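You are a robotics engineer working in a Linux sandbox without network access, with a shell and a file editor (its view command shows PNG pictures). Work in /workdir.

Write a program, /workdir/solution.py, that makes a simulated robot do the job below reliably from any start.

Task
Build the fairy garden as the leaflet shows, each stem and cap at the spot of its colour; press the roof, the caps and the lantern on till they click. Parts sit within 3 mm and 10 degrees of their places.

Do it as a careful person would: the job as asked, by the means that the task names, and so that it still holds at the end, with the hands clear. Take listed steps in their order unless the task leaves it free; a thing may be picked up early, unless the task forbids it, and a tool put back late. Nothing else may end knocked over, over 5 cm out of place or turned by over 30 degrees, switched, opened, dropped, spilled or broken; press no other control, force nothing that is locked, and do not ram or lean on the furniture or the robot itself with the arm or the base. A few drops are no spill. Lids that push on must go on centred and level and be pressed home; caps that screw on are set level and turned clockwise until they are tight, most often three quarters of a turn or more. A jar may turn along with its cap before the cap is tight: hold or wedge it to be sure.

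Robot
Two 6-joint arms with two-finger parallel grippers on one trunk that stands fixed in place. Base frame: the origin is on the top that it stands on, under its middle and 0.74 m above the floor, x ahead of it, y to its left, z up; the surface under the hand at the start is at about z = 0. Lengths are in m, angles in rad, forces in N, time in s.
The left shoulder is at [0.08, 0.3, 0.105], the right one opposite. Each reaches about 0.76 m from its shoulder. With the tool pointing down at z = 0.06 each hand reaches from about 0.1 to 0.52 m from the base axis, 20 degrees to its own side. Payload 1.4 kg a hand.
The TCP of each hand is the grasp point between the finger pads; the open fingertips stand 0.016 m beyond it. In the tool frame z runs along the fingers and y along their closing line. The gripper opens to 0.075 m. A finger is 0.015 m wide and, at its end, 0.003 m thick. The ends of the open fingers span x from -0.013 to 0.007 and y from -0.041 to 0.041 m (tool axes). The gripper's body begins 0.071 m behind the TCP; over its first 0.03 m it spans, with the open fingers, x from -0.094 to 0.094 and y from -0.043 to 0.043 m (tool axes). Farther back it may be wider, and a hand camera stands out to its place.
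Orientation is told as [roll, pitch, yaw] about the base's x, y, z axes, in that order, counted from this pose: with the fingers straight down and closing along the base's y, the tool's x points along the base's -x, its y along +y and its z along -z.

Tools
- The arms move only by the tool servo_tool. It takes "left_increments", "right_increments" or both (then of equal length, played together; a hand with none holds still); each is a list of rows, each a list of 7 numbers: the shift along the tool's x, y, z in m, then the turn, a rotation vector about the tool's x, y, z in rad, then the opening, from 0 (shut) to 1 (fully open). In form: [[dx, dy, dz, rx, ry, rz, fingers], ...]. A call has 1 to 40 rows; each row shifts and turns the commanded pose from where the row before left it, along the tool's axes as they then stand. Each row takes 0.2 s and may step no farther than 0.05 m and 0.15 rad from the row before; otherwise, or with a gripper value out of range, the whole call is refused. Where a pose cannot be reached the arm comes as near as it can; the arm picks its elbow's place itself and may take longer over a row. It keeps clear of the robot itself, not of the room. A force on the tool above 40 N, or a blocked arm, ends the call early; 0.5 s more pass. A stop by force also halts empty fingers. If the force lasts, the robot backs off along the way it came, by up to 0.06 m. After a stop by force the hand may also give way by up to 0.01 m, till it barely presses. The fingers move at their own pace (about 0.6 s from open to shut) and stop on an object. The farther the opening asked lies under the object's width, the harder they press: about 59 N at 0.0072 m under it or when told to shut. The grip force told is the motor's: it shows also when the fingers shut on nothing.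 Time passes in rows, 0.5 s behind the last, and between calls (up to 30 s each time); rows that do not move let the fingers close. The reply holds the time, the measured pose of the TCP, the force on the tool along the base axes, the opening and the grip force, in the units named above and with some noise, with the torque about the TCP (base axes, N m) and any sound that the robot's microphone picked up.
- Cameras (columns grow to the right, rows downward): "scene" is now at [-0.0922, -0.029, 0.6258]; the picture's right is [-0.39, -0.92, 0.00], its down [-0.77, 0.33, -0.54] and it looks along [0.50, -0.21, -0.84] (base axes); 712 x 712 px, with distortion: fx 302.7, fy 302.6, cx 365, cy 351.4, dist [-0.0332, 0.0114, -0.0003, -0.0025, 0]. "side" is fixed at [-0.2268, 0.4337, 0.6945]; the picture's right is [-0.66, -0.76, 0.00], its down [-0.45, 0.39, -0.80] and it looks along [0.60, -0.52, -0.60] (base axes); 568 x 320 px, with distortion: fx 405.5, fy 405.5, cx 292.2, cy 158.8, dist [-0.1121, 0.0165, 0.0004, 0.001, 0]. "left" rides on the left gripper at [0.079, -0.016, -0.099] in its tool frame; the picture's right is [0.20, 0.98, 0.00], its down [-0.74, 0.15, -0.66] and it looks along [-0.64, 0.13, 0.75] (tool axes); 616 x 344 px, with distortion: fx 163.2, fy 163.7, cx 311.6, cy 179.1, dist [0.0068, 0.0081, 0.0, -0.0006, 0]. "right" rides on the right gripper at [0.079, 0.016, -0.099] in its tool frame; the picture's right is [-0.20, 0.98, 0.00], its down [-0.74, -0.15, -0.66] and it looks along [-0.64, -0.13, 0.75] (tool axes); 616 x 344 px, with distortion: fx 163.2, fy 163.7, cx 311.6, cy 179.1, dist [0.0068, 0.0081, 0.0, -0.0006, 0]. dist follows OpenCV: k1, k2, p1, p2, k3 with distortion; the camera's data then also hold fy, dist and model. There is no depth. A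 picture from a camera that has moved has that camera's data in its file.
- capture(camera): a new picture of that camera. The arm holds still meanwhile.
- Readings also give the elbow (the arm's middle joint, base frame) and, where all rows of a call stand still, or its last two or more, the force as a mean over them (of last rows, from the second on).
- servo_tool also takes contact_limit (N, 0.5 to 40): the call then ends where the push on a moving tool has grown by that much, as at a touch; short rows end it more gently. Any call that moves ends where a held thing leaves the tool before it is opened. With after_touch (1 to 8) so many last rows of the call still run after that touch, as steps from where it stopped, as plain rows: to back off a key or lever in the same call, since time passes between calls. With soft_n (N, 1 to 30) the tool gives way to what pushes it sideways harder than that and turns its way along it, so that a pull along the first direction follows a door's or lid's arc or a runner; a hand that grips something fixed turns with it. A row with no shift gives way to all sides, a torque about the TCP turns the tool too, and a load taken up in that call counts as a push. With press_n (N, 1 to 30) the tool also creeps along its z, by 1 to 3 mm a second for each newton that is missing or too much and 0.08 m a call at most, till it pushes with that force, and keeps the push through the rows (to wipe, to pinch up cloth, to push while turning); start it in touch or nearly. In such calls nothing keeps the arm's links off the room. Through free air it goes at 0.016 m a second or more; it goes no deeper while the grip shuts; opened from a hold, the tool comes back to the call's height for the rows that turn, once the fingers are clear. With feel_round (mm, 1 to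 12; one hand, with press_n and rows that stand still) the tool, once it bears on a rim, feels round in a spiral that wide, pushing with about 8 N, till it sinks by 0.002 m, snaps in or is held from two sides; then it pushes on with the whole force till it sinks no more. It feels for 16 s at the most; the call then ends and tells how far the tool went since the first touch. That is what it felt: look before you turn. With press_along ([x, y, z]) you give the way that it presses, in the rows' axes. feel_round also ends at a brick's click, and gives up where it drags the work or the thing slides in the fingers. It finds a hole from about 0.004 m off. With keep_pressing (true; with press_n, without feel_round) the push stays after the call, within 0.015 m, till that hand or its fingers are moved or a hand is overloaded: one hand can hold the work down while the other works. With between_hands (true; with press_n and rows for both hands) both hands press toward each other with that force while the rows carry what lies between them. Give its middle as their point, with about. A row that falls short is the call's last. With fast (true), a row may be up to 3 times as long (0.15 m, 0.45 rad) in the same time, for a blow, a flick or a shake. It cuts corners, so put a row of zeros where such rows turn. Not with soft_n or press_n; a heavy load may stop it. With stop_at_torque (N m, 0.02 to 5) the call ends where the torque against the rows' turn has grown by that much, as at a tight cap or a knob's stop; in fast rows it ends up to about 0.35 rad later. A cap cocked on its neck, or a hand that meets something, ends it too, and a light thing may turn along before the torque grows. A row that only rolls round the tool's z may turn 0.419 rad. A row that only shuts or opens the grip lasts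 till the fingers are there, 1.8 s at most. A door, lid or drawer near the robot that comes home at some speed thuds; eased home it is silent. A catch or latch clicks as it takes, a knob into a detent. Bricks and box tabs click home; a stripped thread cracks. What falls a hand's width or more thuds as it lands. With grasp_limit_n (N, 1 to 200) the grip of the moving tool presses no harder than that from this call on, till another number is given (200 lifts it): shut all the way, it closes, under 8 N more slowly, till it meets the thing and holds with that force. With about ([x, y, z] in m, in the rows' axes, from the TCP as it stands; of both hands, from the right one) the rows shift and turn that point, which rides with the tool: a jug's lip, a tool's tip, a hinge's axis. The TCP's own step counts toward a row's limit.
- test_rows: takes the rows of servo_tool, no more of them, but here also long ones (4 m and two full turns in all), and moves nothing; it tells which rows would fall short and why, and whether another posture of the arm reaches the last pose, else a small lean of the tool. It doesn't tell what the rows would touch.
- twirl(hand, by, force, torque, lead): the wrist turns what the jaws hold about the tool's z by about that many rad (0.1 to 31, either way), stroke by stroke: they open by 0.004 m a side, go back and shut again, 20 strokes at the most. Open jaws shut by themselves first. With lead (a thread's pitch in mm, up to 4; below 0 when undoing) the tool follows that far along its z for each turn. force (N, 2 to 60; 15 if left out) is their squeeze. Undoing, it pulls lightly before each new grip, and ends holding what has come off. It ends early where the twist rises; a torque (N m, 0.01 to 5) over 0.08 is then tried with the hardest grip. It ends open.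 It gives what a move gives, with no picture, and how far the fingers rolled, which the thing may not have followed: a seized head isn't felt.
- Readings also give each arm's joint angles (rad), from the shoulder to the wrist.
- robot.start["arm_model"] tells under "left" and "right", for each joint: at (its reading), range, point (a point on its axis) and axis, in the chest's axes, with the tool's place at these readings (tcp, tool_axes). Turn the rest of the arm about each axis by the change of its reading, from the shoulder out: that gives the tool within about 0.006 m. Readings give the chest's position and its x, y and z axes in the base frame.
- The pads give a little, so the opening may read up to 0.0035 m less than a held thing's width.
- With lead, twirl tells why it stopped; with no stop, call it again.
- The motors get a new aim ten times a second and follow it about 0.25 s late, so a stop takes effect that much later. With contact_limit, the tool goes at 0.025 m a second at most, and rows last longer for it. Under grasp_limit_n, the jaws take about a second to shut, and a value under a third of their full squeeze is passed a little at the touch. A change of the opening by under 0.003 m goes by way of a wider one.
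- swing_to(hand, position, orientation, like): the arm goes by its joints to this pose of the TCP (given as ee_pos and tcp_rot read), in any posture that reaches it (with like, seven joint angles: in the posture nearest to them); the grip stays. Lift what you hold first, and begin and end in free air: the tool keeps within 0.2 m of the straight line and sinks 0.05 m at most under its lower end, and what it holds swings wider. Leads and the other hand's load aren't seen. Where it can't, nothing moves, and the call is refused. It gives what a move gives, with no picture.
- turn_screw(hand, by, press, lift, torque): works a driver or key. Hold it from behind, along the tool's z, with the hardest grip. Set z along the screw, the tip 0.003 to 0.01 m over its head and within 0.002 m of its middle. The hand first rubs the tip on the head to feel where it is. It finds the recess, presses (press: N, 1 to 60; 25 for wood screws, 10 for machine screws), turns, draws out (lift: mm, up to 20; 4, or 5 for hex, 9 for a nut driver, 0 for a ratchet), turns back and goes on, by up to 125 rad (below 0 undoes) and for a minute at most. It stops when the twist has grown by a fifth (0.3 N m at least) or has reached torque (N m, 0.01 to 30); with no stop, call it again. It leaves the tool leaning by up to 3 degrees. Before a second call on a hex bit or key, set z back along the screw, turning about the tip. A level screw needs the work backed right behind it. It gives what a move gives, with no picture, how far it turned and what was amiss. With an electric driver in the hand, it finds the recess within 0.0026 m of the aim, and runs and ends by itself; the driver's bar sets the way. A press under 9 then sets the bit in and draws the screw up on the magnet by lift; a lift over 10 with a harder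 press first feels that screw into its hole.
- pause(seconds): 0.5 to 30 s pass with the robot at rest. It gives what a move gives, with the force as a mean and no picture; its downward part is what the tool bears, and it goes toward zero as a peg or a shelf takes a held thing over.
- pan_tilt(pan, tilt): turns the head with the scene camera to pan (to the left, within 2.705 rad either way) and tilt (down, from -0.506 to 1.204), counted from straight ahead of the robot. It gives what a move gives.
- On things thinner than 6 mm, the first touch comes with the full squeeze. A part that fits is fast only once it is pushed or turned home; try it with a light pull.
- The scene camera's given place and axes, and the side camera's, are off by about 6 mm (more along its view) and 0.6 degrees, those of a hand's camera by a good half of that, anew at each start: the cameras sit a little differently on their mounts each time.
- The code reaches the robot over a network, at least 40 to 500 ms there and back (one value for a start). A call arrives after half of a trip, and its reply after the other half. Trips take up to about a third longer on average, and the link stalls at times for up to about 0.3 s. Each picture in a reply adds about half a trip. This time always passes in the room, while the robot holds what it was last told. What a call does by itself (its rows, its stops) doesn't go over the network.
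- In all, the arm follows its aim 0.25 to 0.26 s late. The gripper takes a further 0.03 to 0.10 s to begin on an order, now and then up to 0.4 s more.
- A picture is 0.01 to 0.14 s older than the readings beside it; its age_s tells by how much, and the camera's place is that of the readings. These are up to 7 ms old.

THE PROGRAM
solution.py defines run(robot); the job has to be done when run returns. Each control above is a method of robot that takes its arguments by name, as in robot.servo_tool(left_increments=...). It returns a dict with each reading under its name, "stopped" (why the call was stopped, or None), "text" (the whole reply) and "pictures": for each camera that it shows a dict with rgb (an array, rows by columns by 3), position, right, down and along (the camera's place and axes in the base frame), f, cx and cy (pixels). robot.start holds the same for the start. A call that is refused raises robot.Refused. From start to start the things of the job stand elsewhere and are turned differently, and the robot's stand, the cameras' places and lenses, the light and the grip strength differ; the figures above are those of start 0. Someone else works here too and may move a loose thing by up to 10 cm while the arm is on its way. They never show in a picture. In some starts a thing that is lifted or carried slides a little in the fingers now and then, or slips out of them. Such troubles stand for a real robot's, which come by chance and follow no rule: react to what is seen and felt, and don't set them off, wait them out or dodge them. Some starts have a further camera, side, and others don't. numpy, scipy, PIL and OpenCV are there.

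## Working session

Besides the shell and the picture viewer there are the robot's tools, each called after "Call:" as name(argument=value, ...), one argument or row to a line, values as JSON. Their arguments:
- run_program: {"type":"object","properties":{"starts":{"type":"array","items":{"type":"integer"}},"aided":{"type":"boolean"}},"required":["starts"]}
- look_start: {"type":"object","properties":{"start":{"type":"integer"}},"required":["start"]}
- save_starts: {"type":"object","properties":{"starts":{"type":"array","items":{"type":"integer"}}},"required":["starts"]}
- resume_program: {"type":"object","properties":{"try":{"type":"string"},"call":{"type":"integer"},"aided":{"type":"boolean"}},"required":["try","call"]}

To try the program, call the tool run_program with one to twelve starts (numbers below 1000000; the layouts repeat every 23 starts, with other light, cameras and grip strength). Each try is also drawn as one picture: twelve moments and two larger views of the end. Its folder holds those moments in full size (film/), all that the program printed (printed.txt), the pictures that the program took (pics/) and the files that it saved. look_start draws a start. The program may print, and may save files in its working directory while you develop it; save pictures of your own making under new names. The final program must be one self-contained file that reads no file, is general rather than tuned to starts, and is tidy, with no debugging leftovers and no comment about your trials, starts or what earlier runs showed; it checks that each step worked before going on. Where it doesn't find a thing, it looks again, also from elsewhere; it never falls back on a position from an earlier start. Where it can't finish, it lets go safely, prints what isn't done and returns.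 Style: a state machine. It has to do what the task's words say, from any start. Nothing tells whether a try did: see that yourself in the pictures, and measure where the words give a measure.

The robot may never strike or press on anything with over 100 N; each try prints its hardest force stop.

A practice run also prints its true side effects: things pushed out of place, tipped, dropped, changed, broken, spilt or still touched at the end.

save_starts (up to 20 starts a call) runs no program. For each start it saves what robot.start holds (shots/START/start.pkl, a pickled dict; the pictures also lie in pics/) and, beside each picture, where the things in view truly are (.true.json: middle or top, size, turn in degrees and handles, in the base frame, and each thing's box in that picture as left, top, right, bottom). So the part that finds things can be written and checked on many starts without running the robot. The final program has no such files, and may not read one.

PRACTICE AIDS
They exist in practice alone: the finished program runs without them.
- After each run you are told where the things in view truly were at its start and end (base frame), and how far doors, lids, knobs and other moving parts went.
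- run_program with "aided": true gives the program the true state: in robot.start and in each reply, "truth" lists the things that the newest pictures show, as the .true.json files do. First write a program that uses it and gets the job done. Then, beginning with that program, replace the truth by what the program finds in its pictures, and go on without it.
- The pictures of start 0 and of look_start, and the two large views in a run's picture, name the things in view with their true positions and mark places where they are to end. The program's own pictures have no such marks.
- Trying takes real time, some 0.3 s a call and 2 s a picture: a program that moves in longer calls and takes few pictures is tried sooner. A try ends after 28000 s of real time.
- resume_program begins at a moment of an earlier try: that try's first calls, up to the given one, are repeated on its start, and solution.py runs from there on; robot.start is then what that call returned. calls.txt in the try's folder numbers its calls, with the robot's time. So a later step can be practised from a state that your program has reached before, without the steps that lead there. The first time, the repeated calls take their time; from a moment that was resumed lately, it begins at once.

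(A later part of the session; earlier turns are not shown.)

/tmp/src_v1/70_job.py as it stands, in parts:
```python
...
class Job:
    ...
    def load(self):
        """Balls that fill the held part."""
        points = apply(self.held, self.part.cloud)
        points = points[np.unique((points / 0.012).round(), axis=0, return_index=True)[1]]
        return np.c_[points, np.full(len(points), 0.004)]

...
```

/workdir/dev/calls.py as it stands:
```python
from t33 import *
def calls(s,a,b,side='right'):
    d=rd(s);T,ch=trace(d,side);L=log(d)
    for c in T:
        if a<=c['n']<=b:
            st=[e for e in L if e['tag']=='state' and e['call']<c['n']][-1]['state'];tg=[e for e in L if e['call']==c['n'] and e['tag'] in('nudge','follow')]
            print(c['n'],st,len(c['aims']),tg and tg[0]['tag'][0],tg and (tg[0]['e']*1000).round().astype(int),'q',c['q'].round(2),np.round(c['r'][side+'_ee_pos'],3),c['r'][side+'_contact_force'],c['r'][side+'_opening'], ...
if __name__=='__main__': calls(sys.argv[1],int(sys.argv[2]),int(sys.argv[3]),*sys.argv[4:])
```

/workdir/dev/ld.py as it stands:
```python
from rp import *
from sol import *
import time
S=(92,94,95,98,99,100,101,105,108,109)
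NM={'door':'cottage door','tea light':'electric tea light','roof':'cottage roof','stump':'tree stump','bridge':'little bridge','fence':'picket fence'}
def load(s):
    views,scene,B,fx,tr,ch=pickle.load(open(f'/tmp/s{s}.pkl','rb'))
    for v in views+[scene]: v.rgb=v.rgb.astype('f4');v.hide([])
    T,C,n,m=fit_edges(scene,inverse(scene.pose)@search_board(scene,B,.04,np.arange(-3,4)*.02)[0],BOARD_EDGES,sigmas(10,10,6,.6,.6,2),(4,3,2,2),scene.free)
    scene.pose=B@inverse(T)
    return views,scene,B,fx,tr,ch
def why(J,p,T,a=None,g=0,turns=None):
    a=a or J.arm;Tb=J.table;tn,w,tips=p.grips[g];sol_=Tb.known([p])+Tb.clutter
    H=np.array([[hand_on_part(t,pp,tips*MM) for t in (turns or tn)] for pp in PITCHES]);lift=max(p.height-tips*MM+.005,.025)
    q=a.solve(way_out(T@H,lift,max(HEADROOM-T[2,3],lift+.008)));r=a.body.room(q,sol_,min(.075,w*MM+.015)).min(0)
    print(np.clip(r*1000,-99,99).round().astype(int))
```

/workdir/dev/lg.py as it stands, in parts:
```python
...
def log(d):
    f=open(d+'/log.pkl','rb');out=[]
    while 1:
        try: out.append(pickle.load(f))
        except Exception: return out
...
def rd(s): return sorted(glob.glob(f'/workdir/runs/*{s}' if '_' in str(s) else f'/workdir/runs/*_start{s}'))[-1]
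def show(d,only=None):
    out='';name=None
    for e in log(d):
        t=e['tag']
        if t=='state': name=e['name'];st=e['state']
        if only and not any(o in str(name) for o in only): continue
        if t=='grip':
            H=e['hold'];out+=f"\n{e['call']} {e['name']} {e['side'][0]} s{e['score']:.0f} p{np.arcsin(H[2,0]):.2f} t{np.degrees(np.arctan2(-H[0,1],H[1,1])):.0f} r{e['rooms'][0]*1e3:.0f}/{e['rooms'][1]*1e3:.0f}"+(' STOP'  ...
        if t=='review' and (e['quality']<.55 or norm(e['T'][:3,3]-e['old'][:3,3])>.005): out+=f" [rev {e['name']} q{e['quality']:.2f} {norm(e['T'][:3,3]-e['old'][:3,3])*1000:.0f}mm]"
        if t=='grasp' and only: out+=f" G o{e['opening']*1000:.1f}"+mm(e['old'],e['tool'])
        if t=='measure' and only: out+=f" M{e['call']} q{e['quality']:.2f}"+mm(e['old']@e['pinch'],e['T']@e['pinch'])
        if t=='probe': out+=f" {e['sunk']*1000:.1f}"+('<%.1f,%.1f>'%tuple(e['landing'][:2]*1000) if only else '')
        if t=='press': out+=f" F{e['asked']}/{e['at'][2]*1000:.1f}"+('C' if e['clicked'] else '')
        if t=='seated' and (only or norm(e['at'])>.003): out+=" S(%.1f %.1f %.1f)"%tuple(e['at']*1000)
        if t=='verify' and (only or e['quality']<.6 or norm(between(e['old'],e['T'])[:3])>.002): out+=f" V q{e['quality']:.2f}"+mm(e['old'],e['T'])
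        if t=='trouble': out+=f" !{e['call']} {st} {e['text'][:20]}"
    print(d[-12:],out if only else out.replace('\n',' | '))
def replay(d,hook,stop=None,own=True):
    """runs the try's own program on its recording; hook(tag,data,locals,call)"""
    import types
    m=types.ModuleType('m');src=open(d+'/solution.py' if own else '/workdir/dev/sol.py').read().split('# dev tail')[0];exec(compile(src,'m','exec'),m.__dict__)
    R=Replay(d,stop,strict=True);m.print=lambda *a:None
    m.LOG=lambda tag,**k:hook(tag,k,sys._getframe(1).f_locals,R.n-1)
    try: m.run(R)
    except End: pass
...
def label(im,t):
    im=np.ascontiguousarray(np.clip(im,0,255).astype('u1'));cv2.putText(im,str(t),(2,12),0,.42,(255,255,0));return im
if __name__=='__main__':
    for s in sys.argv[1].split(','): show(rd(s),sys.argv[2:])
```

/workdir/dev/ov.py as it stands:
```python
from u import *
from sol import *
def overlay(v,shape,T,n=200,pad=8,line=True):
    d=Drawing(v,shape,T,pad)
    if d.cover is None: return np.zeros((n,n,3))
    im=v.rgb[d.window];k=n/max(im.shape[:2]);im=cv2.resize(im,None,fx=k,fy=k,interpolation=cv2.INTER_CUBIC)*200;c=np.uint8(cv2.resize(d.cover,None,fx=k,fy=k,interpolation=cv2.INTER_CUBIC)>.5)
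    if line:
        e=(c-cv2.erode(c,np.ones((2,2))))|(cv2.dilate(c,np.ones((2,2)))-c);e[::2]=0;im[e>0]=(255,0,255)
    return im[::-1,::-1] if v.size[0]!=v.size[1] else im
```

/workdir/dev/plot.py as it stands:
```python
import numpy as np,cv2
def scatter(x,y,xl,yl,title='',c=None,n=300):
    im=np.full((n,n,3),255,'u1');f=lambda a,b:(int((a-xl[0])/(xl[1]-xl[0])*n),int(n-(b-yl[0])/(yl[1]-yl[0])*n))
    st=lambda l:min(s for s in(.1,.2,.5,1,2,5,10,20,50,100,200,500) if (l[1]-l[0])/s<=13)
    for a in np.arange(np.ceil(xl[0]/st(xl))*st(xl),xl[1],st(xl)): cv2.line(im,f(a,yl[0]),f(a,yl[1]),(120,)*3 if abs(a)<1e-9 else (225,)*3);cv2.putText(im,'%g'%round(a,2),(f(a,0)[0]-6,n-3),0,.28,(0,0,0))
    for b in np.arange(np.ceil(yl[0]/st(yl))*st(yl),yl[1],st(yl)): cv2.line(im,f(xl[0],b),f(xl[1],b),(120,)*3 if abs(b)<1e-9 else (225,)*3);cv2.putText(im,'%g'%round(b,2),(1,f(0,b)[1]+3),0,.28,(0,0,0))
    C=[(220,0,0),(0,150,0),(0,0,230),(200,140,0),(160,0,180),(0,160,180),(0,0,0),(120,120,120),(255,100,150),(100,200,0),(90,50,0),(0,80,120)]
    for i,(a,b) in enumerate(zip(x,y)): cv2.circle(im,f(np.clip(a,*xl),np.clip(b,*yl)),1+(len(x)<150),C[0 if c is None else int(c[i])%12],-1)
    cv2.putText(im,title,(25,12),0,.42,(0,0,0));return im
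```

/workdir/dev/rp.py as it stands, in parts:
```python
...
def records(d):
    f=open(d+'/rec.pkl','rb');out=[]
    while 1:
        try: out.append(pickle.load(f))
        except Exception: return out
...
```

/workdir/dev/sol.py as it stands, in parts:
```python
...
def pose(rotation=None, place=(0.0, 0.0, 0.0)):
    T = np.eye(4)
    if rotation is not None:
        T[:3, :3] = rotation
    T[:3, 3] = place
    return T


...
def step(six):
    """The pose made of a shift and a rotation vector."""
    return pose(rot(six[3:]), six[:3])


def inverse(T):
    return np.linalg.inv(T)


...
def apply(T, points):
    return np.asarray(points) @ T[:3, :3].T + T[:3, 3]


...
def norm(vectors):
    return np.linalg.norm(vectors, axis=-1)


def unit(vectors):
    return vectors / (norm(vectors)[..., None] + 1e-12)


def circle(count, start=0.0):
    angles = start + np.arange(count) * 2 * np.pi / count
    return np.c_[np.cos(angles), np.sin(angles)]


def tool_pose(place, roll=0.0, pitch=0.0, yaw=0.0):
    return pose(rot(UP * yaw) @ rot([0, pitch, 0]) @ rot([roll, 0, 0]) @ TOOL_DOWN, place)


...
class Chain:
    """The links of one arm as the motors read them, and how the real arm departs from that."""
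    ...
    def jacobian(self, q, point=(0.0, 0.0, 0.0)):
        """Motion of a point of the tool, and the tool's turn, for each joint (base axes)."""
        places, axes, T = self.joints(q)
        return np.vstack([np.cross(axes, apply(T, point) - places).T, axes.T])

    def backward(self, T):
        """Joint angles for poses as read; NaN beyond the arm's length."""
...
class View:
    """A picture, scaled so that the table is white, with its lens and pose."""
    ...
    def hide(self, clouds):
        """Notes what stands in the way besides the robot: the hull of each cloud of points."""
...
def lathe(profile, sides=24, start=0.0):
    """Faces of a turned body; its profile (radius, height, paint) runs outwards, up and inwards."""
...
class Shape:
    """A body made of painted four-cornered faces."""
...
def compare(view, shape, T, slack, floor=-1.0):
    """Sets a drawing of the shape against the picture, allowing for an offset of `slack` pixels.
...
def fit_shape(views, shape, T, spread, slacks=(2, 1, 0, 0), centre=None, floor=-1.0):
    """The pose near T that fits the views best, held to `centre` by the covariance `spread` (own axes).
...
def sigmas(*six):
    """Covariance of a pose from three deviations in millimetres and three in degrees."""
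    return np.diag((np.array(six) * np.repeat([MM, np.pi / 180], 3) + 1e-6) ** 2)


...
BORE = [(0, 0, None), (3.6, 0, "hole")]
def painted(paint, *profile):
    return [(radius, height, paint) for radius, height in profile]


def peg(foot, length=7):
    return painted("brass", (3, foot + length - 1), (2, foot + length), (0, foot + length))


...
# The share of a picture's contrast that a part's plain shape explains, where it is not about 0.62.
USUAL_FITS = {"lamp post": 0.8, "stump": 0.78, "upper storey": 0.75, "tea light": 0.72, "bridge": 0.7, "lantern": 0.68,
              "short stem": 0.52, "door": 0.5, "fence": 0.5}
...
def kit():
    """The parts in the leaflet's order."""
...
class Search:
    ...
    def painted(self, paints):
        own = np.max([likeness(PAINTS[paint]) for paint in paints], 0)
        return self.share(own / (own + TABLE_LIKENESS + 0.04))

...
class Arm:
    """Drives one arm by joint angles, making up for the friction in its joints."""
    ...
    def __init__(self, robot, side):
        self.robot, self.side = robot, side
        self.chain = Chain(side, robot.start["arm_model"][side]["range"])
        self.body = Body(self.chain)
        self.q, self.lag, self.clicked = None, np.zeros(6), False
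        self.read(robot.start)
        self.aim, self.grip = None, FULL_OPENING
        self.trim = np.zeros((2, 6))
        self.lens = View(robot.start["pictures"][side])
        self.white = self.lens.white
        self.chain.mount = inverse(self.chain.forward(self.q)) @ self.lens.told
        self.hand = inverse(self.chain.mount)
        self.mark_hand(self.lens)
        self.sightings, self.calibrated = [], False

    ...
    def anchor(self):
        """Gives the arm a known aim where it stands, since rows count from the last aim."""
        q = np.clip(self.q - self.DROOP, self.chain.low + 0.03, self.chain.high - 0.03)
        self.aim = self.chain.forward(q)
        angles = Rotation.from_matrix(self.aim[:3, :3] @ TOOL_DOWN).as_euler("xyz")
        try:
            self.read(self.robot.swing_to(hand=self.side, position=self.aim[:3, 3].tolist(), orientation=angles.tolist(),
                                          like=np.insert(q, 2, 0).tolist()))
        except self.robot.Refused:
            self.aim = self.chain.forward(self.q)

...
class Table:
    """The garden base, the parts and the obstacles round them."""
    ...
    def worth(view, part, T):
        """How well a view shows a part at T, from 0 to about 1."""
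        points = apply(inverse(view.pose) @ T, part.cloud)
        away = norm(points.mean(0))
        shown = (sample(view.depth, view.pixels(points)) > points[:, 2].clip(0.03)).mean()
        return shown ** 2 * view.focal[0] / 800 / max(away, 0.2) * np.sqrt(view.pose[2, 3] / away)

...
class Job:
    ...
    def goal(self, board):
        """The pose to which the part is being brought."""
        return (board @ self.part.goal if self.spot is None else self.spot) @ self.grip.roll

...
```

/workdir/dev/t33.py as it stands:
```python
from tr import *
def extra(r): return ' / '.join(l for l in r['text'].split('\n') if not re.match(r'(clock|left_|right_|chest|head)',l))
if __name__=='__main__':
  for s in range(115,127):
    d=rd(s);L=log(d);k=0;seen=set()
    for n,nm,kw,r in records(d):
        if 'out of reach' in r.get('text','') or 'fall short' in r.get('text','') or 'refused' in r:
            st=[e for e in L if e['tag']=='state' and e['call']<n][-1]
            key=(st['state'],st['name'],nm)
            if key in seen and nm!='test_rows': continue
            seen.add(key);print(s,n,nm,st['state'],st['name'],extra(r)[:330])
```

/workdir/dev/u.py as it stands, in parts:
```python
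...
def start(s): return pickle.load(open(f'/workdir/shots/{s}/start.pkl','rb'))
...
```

```bash
cd /workdir/dev && export OMP_NUM_THREADS=1 OPENBLAS_NUM_THREADS=1 && cat > t37.py <<'E'
from lg import *
import warnings;warnings.simplefilter('ignore')
ch=Chain('right',start(0)['arm_model']['right']['range'])
for s in range(115,127):
    L=log(rd(s));F=[e for e in L if e['tag'] in('follow','nudge')];C=np.array([e['call'] for e in F])
    X=np.array([ch.jacobian(e['q'])@e['e'] for e in F])*1000
    sw=[n for n,nm,kw,r in records(rd(s)) if nm=='swing_to' and kw['hand']=='right']
    print(s,' '.join('(%.1f %.1f %.1f)'%tuple(np.mean(X[(C>=a)&(C<a+150),:3],0)) for a in range(0,C.max(),150)),sw[:5])
for n,nm,kw,r in records(rd(121)):
    if 541<=n<=548: print(n,nm,len(kw.get('left_increments',[])),np.round(r.get('left_joint angles',0),2),r['text'][-150:].replace('\n','/'))
E
python t37.py
```

```text
115 (-0.4 -0.2 -0.3) (-0.2 -0.1 -0.2) (-0.1 0.0 -0.4) (0.0 -0.1 -0.7) (0.1 0.0 0.3) [3]
116 (-0.2 0.0 0.1) (-0.6 -0.2 -0.2) (0.0 -0.2 -0.1) (0.3 0.3 -0.3) (0.4 0.2 0.5) (0.1 -0.1 -0.1) [3, 618, 620, 635, 637]
117 (-0.1 0.0 -0.2) (-0.2 -0.1 -0.0) (-0.1 0.0 -0.2) (0.0 -0.0 -0.3) (0.1 -0.2 -0.1) [3]
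118 (-0.1 0.1 -0.2) (-0.3 -0.1 -0.0) (-0.2 0.1 -0.1) (-0.0 -0.2 0.5) (0.6 -0.1 0.3) [3, 138]
119 (0.0 -0.1 -0.2) (-0.0 -0.0 -0.4) (0.4 0.2 -0.7) (0.3 -0.1 -0.1) (-0.4 0.1 -0.4) [3]
120 (-0.2 -0.1 -0.0) (-0.5 -0.4 -0.8) (-0.3 0.1 -0.6) (-0.1 0.2 -0.6) [3]
121 (-0.3 -0.1 -0.4) (-0.2 0.0 -0.7) (-0.1 0.2 -0.0) (-0.3 0.1 -0.9) [3]
122 (0.3 0.2 -0.1) (-0.4 0.2 -0.4) (0.4 0.2 0.4) (1.3 0.2 0.6) (0.5 -0.7 1.0) (0.3 -0.5 0.8) (-1.3 -0.6 0.4) [3]
123 (0.0 0.2 0.1) (-0.3 -0.3 -0.1) (0.2 0.0 0.2) (-0.0 0.2 -0.2) (1.2 -0.1 1.1) [3, 575, 577]
124 (-0.1 0.1 0.2) (-0.3 0.1 -0.3) (-0.1 0.3 -0.5) (0.2 0.3 -0.6) [3]
125 (-0.3 0.0 -0.3) (-0.1 0.1 -0.4) (-0.0 -0.1 0.0) (-0.2 -0.1 -0.0) (0.1 0.1 0.2) (-0.0 0.0 -0.0) (0.2 -0.1 0.2) (0.6 0.0 -0.4) [3, 311, 601, 603, 605]
126 (-0.2 0.1 -0.0) (-0.4 -0.1 -0.0) (-0.3 -0.3 -0.7) (-0.4 -0.0 -0.2) (0.1 -0.1 0.2) (-0.0 0.0 -0.2) [3, 562]
541 servo_tool 15 [0.38 0.12 0.   1.75 1.44 1.89 1.95] 4.189, 0.0]/chest position: [-0.0001, -0.0001, 0.1052]/chest axes: [[1.0, 0.0, 0.0], [0.0, 1.0, 0.0], [0.0, 0.0, 1.0]]/head pan, tilt: [-0.122, 0.922]
542 capture 0 0 taken
543 servo_tool 15 [-1.1  -0.5   0.    1.96  1.35  1.57 -0.  ] 69, -2.269]/chest position: [-0.0001, -0.0001, 0.1052]/chest axes: [[1.0, 0.0, 0.0], [0.0, 1.0, 0.0], [0.0, 0.0, 1.0]]/head pan, tilt: [-0.122, 0.922]
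544 servo_tool 0 [-1.1  -0.5   0.    1.96  1.35  1.57 -0.  ] 43, -1.571]/chest position: [-0.0001, -0.0001, 0.1052]/chest axes: [[1.0, 0.0, 0.0], [0.0, 1.0, 0.0], [0.0, 0.0, 1.0]]/head pan, tilt: [-0.122, 0.922]
545 servo_tool 0 [-1.1  -0.5   0.    1.96  1.35  1.57 -0.  ] 43, -1.571]/chest position: [-0.0001, -0.0001, 0.1052]/chest axes: [[1.0, 0.0, 0.0], [0.0, 1.0, 0.0], [0.0, 0.0, 1.0]]/head pan, tilt: [-0.122, 0.922]
546 servo_tool 0 [-1.1  -0.5   0.    1.96  1.35  1.57 -0.  ] 43, -1.571]/chest position: [-0.0001, -0.0001, 0.1052]/chest axes: [[1.0, 0.0, 0.0], [0.0, 1.0, 0.0], [0.0, 0.0, 1.0]]/head pan, tilt: [-0.122, 0.922]
547 servo_tool 0 [-1.1  -0.5   0.    1.96  1.35  1.57 -0.  ] 69, -2.269]/chest position: [-0.0001, -0.0001, 0.1052]/chest axes: [[1.0, 0.0, 0.0], [0.0, 1.0, 0.0], [0.0, 0.0, 1.0]]/head pan, tilt: [-0.122, 0.922]
548 servo_tool 15 [0.36 0.1  0.   1.78 1.44 1.89 1.94] 4.189, 0.0]/chest position: [-0.0001, -0.0001, 0.1052]/chest axes: [[1.0, 0.0, 0.0], [0.0, 1.0, 0.0], [0.0, 0.0, 1.0]]/head pan, tilt: [-0.122, 0.922]
```

```bash
cd /workdir/dev && export OMP_NUM_THREADS=1 OPENBLAS_NUM_THREADS=1 && python calls.py 121 544 547; cat > t38.py <<'E'
from lg import *
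from plot import scatter
ims=[]
D={s:[e for e in log(rd(s)) if e['tag']=='follow'] for s in range(115,127)}
for s in (122,116,117):
    F=D[s];ims.append(np.hstack([scatter([e['call'] for e in F],[e['e'][j]*1000 for e in F],(0,1000),(-25,25),f'{s} J{j+1}',[np.round(e['lead'][j])+1 for e in F],n=260) for j in range(6)]))
cv2.imwrite('a.png',np.vstack(ims)[...,::-1])
for g in(0,.03,.06,.1,.2,.3,.5):
    R=[]
    for s,F in D.items():
        b=np.zeros(6)
        for e in F: R.append(e['e']-b);b+=g*np.clip(e['e']-b,-.008,.008)
    print(g,(np.median(abs(np.array(R)),0)*1000).round(2))
E
python t38.py
```

```text
544 approach 29 f [10 13 16  2  2 -3] q [ 1.06  0.81  0.8   0.97  1.28 -0.42] [0.305 0.195 0.114] [0.7, 3.9, -0.5] 0.0267 
545 recover 5 [] [] q [ 1.06  0.81  0.82  0.97  1.28 -0.42] [0.303 0.194 0.108] [4.4, 6.7, 2.6] 0.0267 
546 recover 5 f [  1   5 -10   8  -2  -2] q [ 1.06  0.84  0.71  1.05  1.28 -0.42] [0.303 0.192 0.123] [1.6, 5.1, 2.8] 0.0267 
547 plan 29 f [ 7 -3  1 -1  0  5] q [-0.49 -0.5   1.95  1.35  1.57  0.  ] [ 0.208 -0.379  0.185] [-0.8, 1.3, -1.8] 0.0267 
0 [1.71 3.17 3.94 3.46 1.49 1.4 ]
0.03 [1.67 3.02 3.55 3.13 1.49 1.51]
0.06 [1.67 2.97 3.54 3.04 1.52 1.53]
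0.1 [1.69 2.99 3.56 2.99 1.55 1.57]
0.2 [1.7  2.98 3.58 3.01 1.6  1.59]
0.3 [1.73 3.04 3.61 3.12 1.6  1.61]
0.5 [1.72 3.15 3.8  3.2  1.48 1.62]
```

View /workdir/dev/a.png

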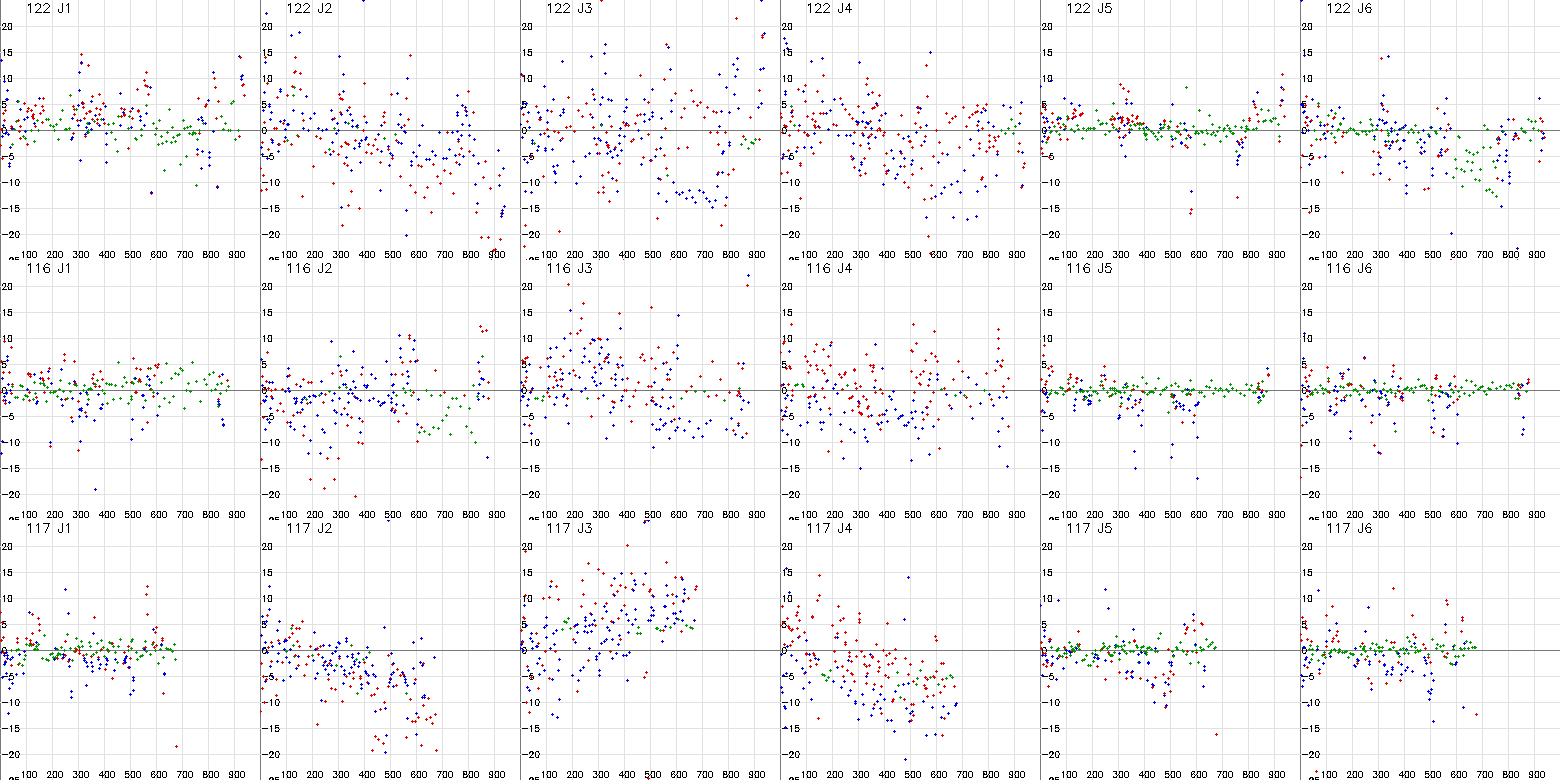

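```bash
cd /workdir/dev && export OMP_NUM_THREADS=1 OPENBLAS_NUM_THREADS=1 && cat > t39.py <<'E'
from lg import *
ch=Chain('right',start(0)['arm_model']['right']['range'])
def dead(r,a,b):
    r=r.copy()
    if norm(r[:3])<a: r[:3]=0
    if norm(r[3:])<b: r[3:]=0
    return r
H={'4/4':lambda r:r,'4/3':lambda r:np.r_[r[:3],r[3:].round(3)],'dead1e-3':lambda r:dead(r,0,1e-3),'dead3e-4':lambda r:dead(r,0,3e-4)}
for s in (117,122,120,119):
    rec=records(rd(s));F={e['call']:e for e in log(rd(s)) if e['tag']=='follow'};out={}
    for h,f in H.items():
        R=[]
        for n,nm,kw,r in rec:
            if nm=='swing_to' and kw['hand']=='right': T=tool_pose(kw['position'],*kw['orientation'])
            if 'right_increments' in kw:
                for row in kw['right_increments']: T=T@step(f(np.array(row[:6])))
                if n in F and n>300: R.append(F[n]['e']+F[n]['q']-Arm.DROOP-ch.backward(T))
        print(s,h,(np.nanmean(abs(np.array(R)),0)*1000).round(1))
E
python t39.py; sed -n '400,402p' ../runs/016_start117/calls.txt | cut -c1-400
```

```text
117 4/4 [2626.8  886.1  489.5  354.4  187.7 2177.2]
117 4/3 [2630.8  900.7  481.2  358.8  182.7 2182.1]
117 dead1e-3 [2640.1  875.8  469.8  368.2  191.8 2180.1]
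117 dead3e-4 [2632.2  877.3  467.   366.3  188.6 2178.9]
122 4/4 [2038.7 1249.   742.6  635.9  480.9 1713.1]
122 4/3 [2018.8 1238.4  662.4  757.1  490.8 1701.7]
122 dead1e-3 [2049.2 1252.7  757.7  611.8  480.2 1722.6]
122 dead3e-4 [2036.7 1233.2  721.8  648.2  480.2 1713.7]
120 4/4 [2562.7  989.9  655.3  854.6  129.1 1549.6]
120 4/3 [2554.2  991.4  651.8  847.8  129.6 1546.8]
120 dead1e-3 [2562.4  993.6  683.3  853.5  128.8 1546.8]
120 dead3e-4 [2563.1  989.1  660.   854.8  129.3 1549.3]
119 4/4 [2394.3 1495.2  514.2 1107.5  159.8  920.9]
119 4/3 [2367.5 1494.6  502.6 1101.3  146.4  892.6]
119 dead1e-3 [2387.3 1488.3  502.7 1115.9  154.2  906.2]
119 dead3e-4 [2389.6 1493.6  510.9 1109.3  158.4  916.6]
400 616.2 s servo_tool
401 617.2 s servo_tool
402 618.8 s servo_tool
```

```bash
cd /workdir/dev && export OMP_NUM_THREADS=1 OPENBLAS_NUM_THREADS=1 && sed -i "s/if 'right_increments' in kw:/if nm=='servo_tool' and 'right_increments' in kw:/" t39.py && python t39.py
```

```text
117 4/4 [2.3 7.  8.2 7.2 2.9 2.6]
117 4/3 [ 9.5 21.1 17.6  7.9  6.9 12.1]
117 dead1e-3 [15.  25.7 34.2 21.1 11.9  8.4]
117 dead3e-4 [ 7.6 17.2 21.  13.7  5.5  5.7]
122 4/4 [4.2 6.5 7.2 5.3 2.2 4.8]
122 4/3 [18.6 33.8 18.  19.  32.4 35.1]
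122 dead1e-3 [18.4 10.3 16.   8.7  7.3 18. ]
122 dead3e-4 [5.1 6.4 8.3 6.2 2.6 6.2]
120 4/4 [1.8 2.9 5.  4.8 1.7 1.5]
120 4/3 [12.5  8.  34.9 35.9 20.5  7.9]
120 dead1e-3 [11.4 18.7 20.9  7.5  5.7 12. ]
120 dead3e-4 [2.  3.4 4.4 6.2 2.  2.3]
119 4/4 [2.8 4.1 4.2 3.4 1.8 2.4]
119 4/3 [10.7 17.7 10.8 20.3 18.5  8.5]
119 dead1e-3 [14.4 23.4 21.5 12.1  5.5 15.2]
119 dead3e-4 [3.5 5.8 5.3 4.7 1.8 2.9]
```

```bash
cd /workdir/dev && export OMP_NUM_THREADS=1 OPENBLAS_NUM_THREADS=1 && cat > mkds.py <<'E'
# dataset: for each sight_board view of a try: view (pose in the board's frame), seated parts, held part
from lg import *
def make(d):
    out=[];S={}
    def hook(tag,k,loc,n):
        if tag=='state': S['st']=k['state']
        if tag=='sight' and k['board'] is not None and S['st'] in('verify','carry','press'):
            J=loc['self'];v=loc['view'];w=View.__new__(View);w.__dict__.update({a:b for a,b in v.__dict__.items() if a not in('depth','free')})
            w.pose=inverse(k['board'])@v.pose;w.rgb=np.uint8(np.round(v.rgb*v.white*255));w.bare=v.bare.astype('f2')
            out.append(dict(n=n,st=S['st'],name=J.part.name,view=w,seats=[(p.name,p.seat) for p in J.table.parts if p.seat is not None]+([(J.part.name,J.part.goal@J.grip.roll)] if S['st']!='carry' else []),
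               held=None if J.held is None else inverse(k['board'])@J.part.pose,pinch=J.grip.pinch))
    replay(d,hook);pickle.dump(out,open('/tmp/ds_%s.pkl'%d.split('/')[-1],'wb'))
def views(batch='016'):
    K={p.name:p for p in kit()}
    for f in sorted(glob.glob(f'/tmp/ds_{batch}_*.pkl')):
        for e in pickle.load(open(f,'rb')): e['s']=f[-7:-4];yield e
def ready(e,name):
    K=ready.K;v=View.__new__(View);v.__dict__.update(e['view'].__dict__);v.rgb=v.rgb.astype('f4')/255/v.white;v.bare=v.bare.astype('f4')
    v.hide([apply(T,K[n].cloud) for n,T in e['seats']+([(e['name'],e['held'])] if e['st']=='carry' else []) if n!=name]);return v
ready.K={p.name:p for p in kit()}
if __name__=='__main__':
    for s in sys.argv[1:]: make(rd(s))
E
rm /tmp/ds_014*; (python mkds.py 115 116 117 119 120 121 & python mkds.py 122 123 124 125 126; wait); ls -la /tmp/ds_* | head -3
cat > t40.py <<'E'
from mkds import *
name=sys.argv[1];ims=[]
for e in views():
    if e['name']==name and e['st'] in sys.argv[2:]:
        v=ready(e,name);T=dict(e['seats'])[name];im=overlay(v,ready.K[name].shape,T,260);o=np.zeros((260,260,3));o[:im.shape[0],:im.shape[1]]=im[:260,:260];ims.append(label(o,e['s']))
ims=(ims+[ims[0]*0]*12)[:12]
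cv2.imwrite('a.png',np.vstack([np.hstack(ims[i:i+4]) for i in(0,4,8)])[...,::-1])
E
python t40.py roof verify
```

```text
-rw-r--r-- 1 agent agent 57708542 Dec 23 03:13 /tmp/ds_016_start115.pkl
-rw-r--r-- 1 agent agent 58768942 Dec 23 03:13 /tmp/ds_016_start116.pkl
-rw-r--r-- 1 agent agent 54525594 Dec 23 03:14 /tmp/ds_016_start117.pkl
```

View /workdir/dev/a.png

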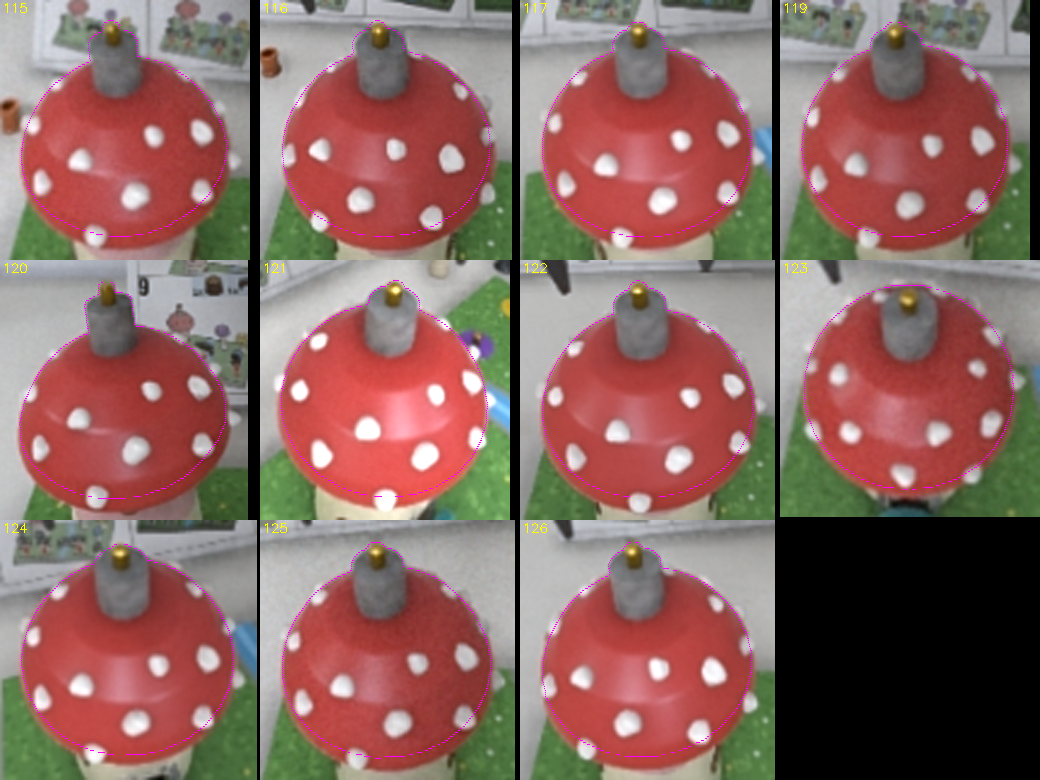

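```bash
cd /workdir/dev && export OMP_NUM_THREADS=1 OPENBLAS_NUM_THREADS=1 && cat > sf3.py <<'E'
from mkds import *
M={
'roof':(lambda p:Shape(lathe(painted("cream",(0,0),(16.4,0),(16.4,p[1]))+painted("red",(p[0],p[1]),(p[2],12),(p[3],18),(p[4],24),(p[5],30),(20,p[6]),(p[7],p[8]))+painted("stone",(p[7],p[9]),(3,p[9]))+peg(p[9],p[10]-p[9]),32)),[41.8,7.5,41.5,39.5,35.3,29,34.7,9,39.3,56,64]),
'lamp post':(lambda p:Shape(lathe(BORE+painted("iron",(p[0],0),(p[0],p[1]),(p[2],9.5),(p[3],16),(p[4],52),(p[5],55),(p[5],p[6]),(3,p[6]))+peg(p[6],p[7]-p[6]),16)),[11.3,2.7,6.9,5.5,5.3,6.7,58,65]),
'purple cap':(lambda p:Shape(lathe(BORE+painted('purple',(p[0],p[1]),*(circle(20)[:6]*(p[2],p[3]-p[4])+(0,p[4]))))),[19.8,0,20,23,8]),
'yellow cap':(lambda p:Shape(lathe(BORE+painted('yellow',(p[0],p[1]),*(circle(20)[:6]*(p[2],p[3]-p[4])+(0,p[4]))))),[17.3,0,17.5,21.1,8]),
'blue cap':(lambda p:Shape(lathe(BORE+painted('blue',(p[0],p[1]),*(circle(20)[:6]*(p[2],p[3]-p[4])+(0,p[4]))))),[14.8,0,15,19.2,8]),
}
def collect(names):
    D={n:[] for n in names}
    for e in views():
        for n in names:
            T=dict(e['seats']).get(n)
            if T is None: continue
            on=[m for m,_ in e['seats'] if ready.K[m].on is not None and ready.K[m].on.name==n]
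            if n=='lamp post' and on: continue
            if norm(e['view'].pose[:3,3]-T[:3,3])>.23: continue
            v=ready(e,n);w=Table.worth(v,ready.K[n],T)
            if w>.45 or e['name']==n: D[n].append((w+(e['name']==n),v,T));D[n]=sorted(D[n],key=lambda x:-x[0])[:45]
    return D
names=sys.argv[1:];D=collect(names)
for n in names:
    f,p=M[n];p=np.array(p,float)
    def cost(p):
        s=f(p);return sum(np.subtract(*compare(v,s,T,0)[2:]) for _,v,T in D[n])
    c=c0=cost(p)
    for st in(.8,.5,.5,.3,.3,.15):
        for i in range(len(p)):
            for sg in(1,-1):
                q=p.copy();q[i]+=sg*st;k=cost(q)
                if k<c: p,c=q,k;break
    s=f(p);E=[]
    for w,v,T in D[n]:
        if w>1.0:
            d=unit((T[:3,3]-v.pose[:3,3])*[1,1,0]);E.append([(fit_shape([v],x,T,sigmas(3,3,0,0,0,0),(1,0,0,0))[0][:3,3]-T[:3,3])@d*1000 for x in(ready.K[n].shape,s)])
    print(n,len(D[n]),round(c0),round(c),p.round(2),'bias old/new',np.mean(E,0).round(2),np.std(E,0).round(2),flush=True)
E
(python sf3.py roof "lamp post" & python sf3.py "purple cap" "yellow cap" "blue cap"; wait); python t40.py "lamp post" verify press
```

```text
purple cap 45 -312265 -333996 [21.25  1.45 20.5  22.95  7.05] bias old/new [-0.71  0.17] [0.34 0.32]
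yellow cap 45 -142445 -146169 [17.5   0.8  16.85 21.4   8.05] bias old/new [-0.83 -0.55] [0.17 0.18]
blue cap 45 -77692 -81419 [13.7  -0.65 15.15 20.85  5.45] bias old/new [4.91 3.73] [4.71 4.79]
roof 45 -1709175 -1756568 [42.25  8.25 42.   40.15 36.1  30.3  36.35  9.8  39.5  55.85 61.45] bias old/new [-0.93  0.42] [1.22 1.21]
lamp post 32 -60235 -71382 [13.4   1.75  7.85  5.35  5.1   6.4  58.6  64.7 ] bias old/new [-1.13 -0.05] [0.79 0.28]
```

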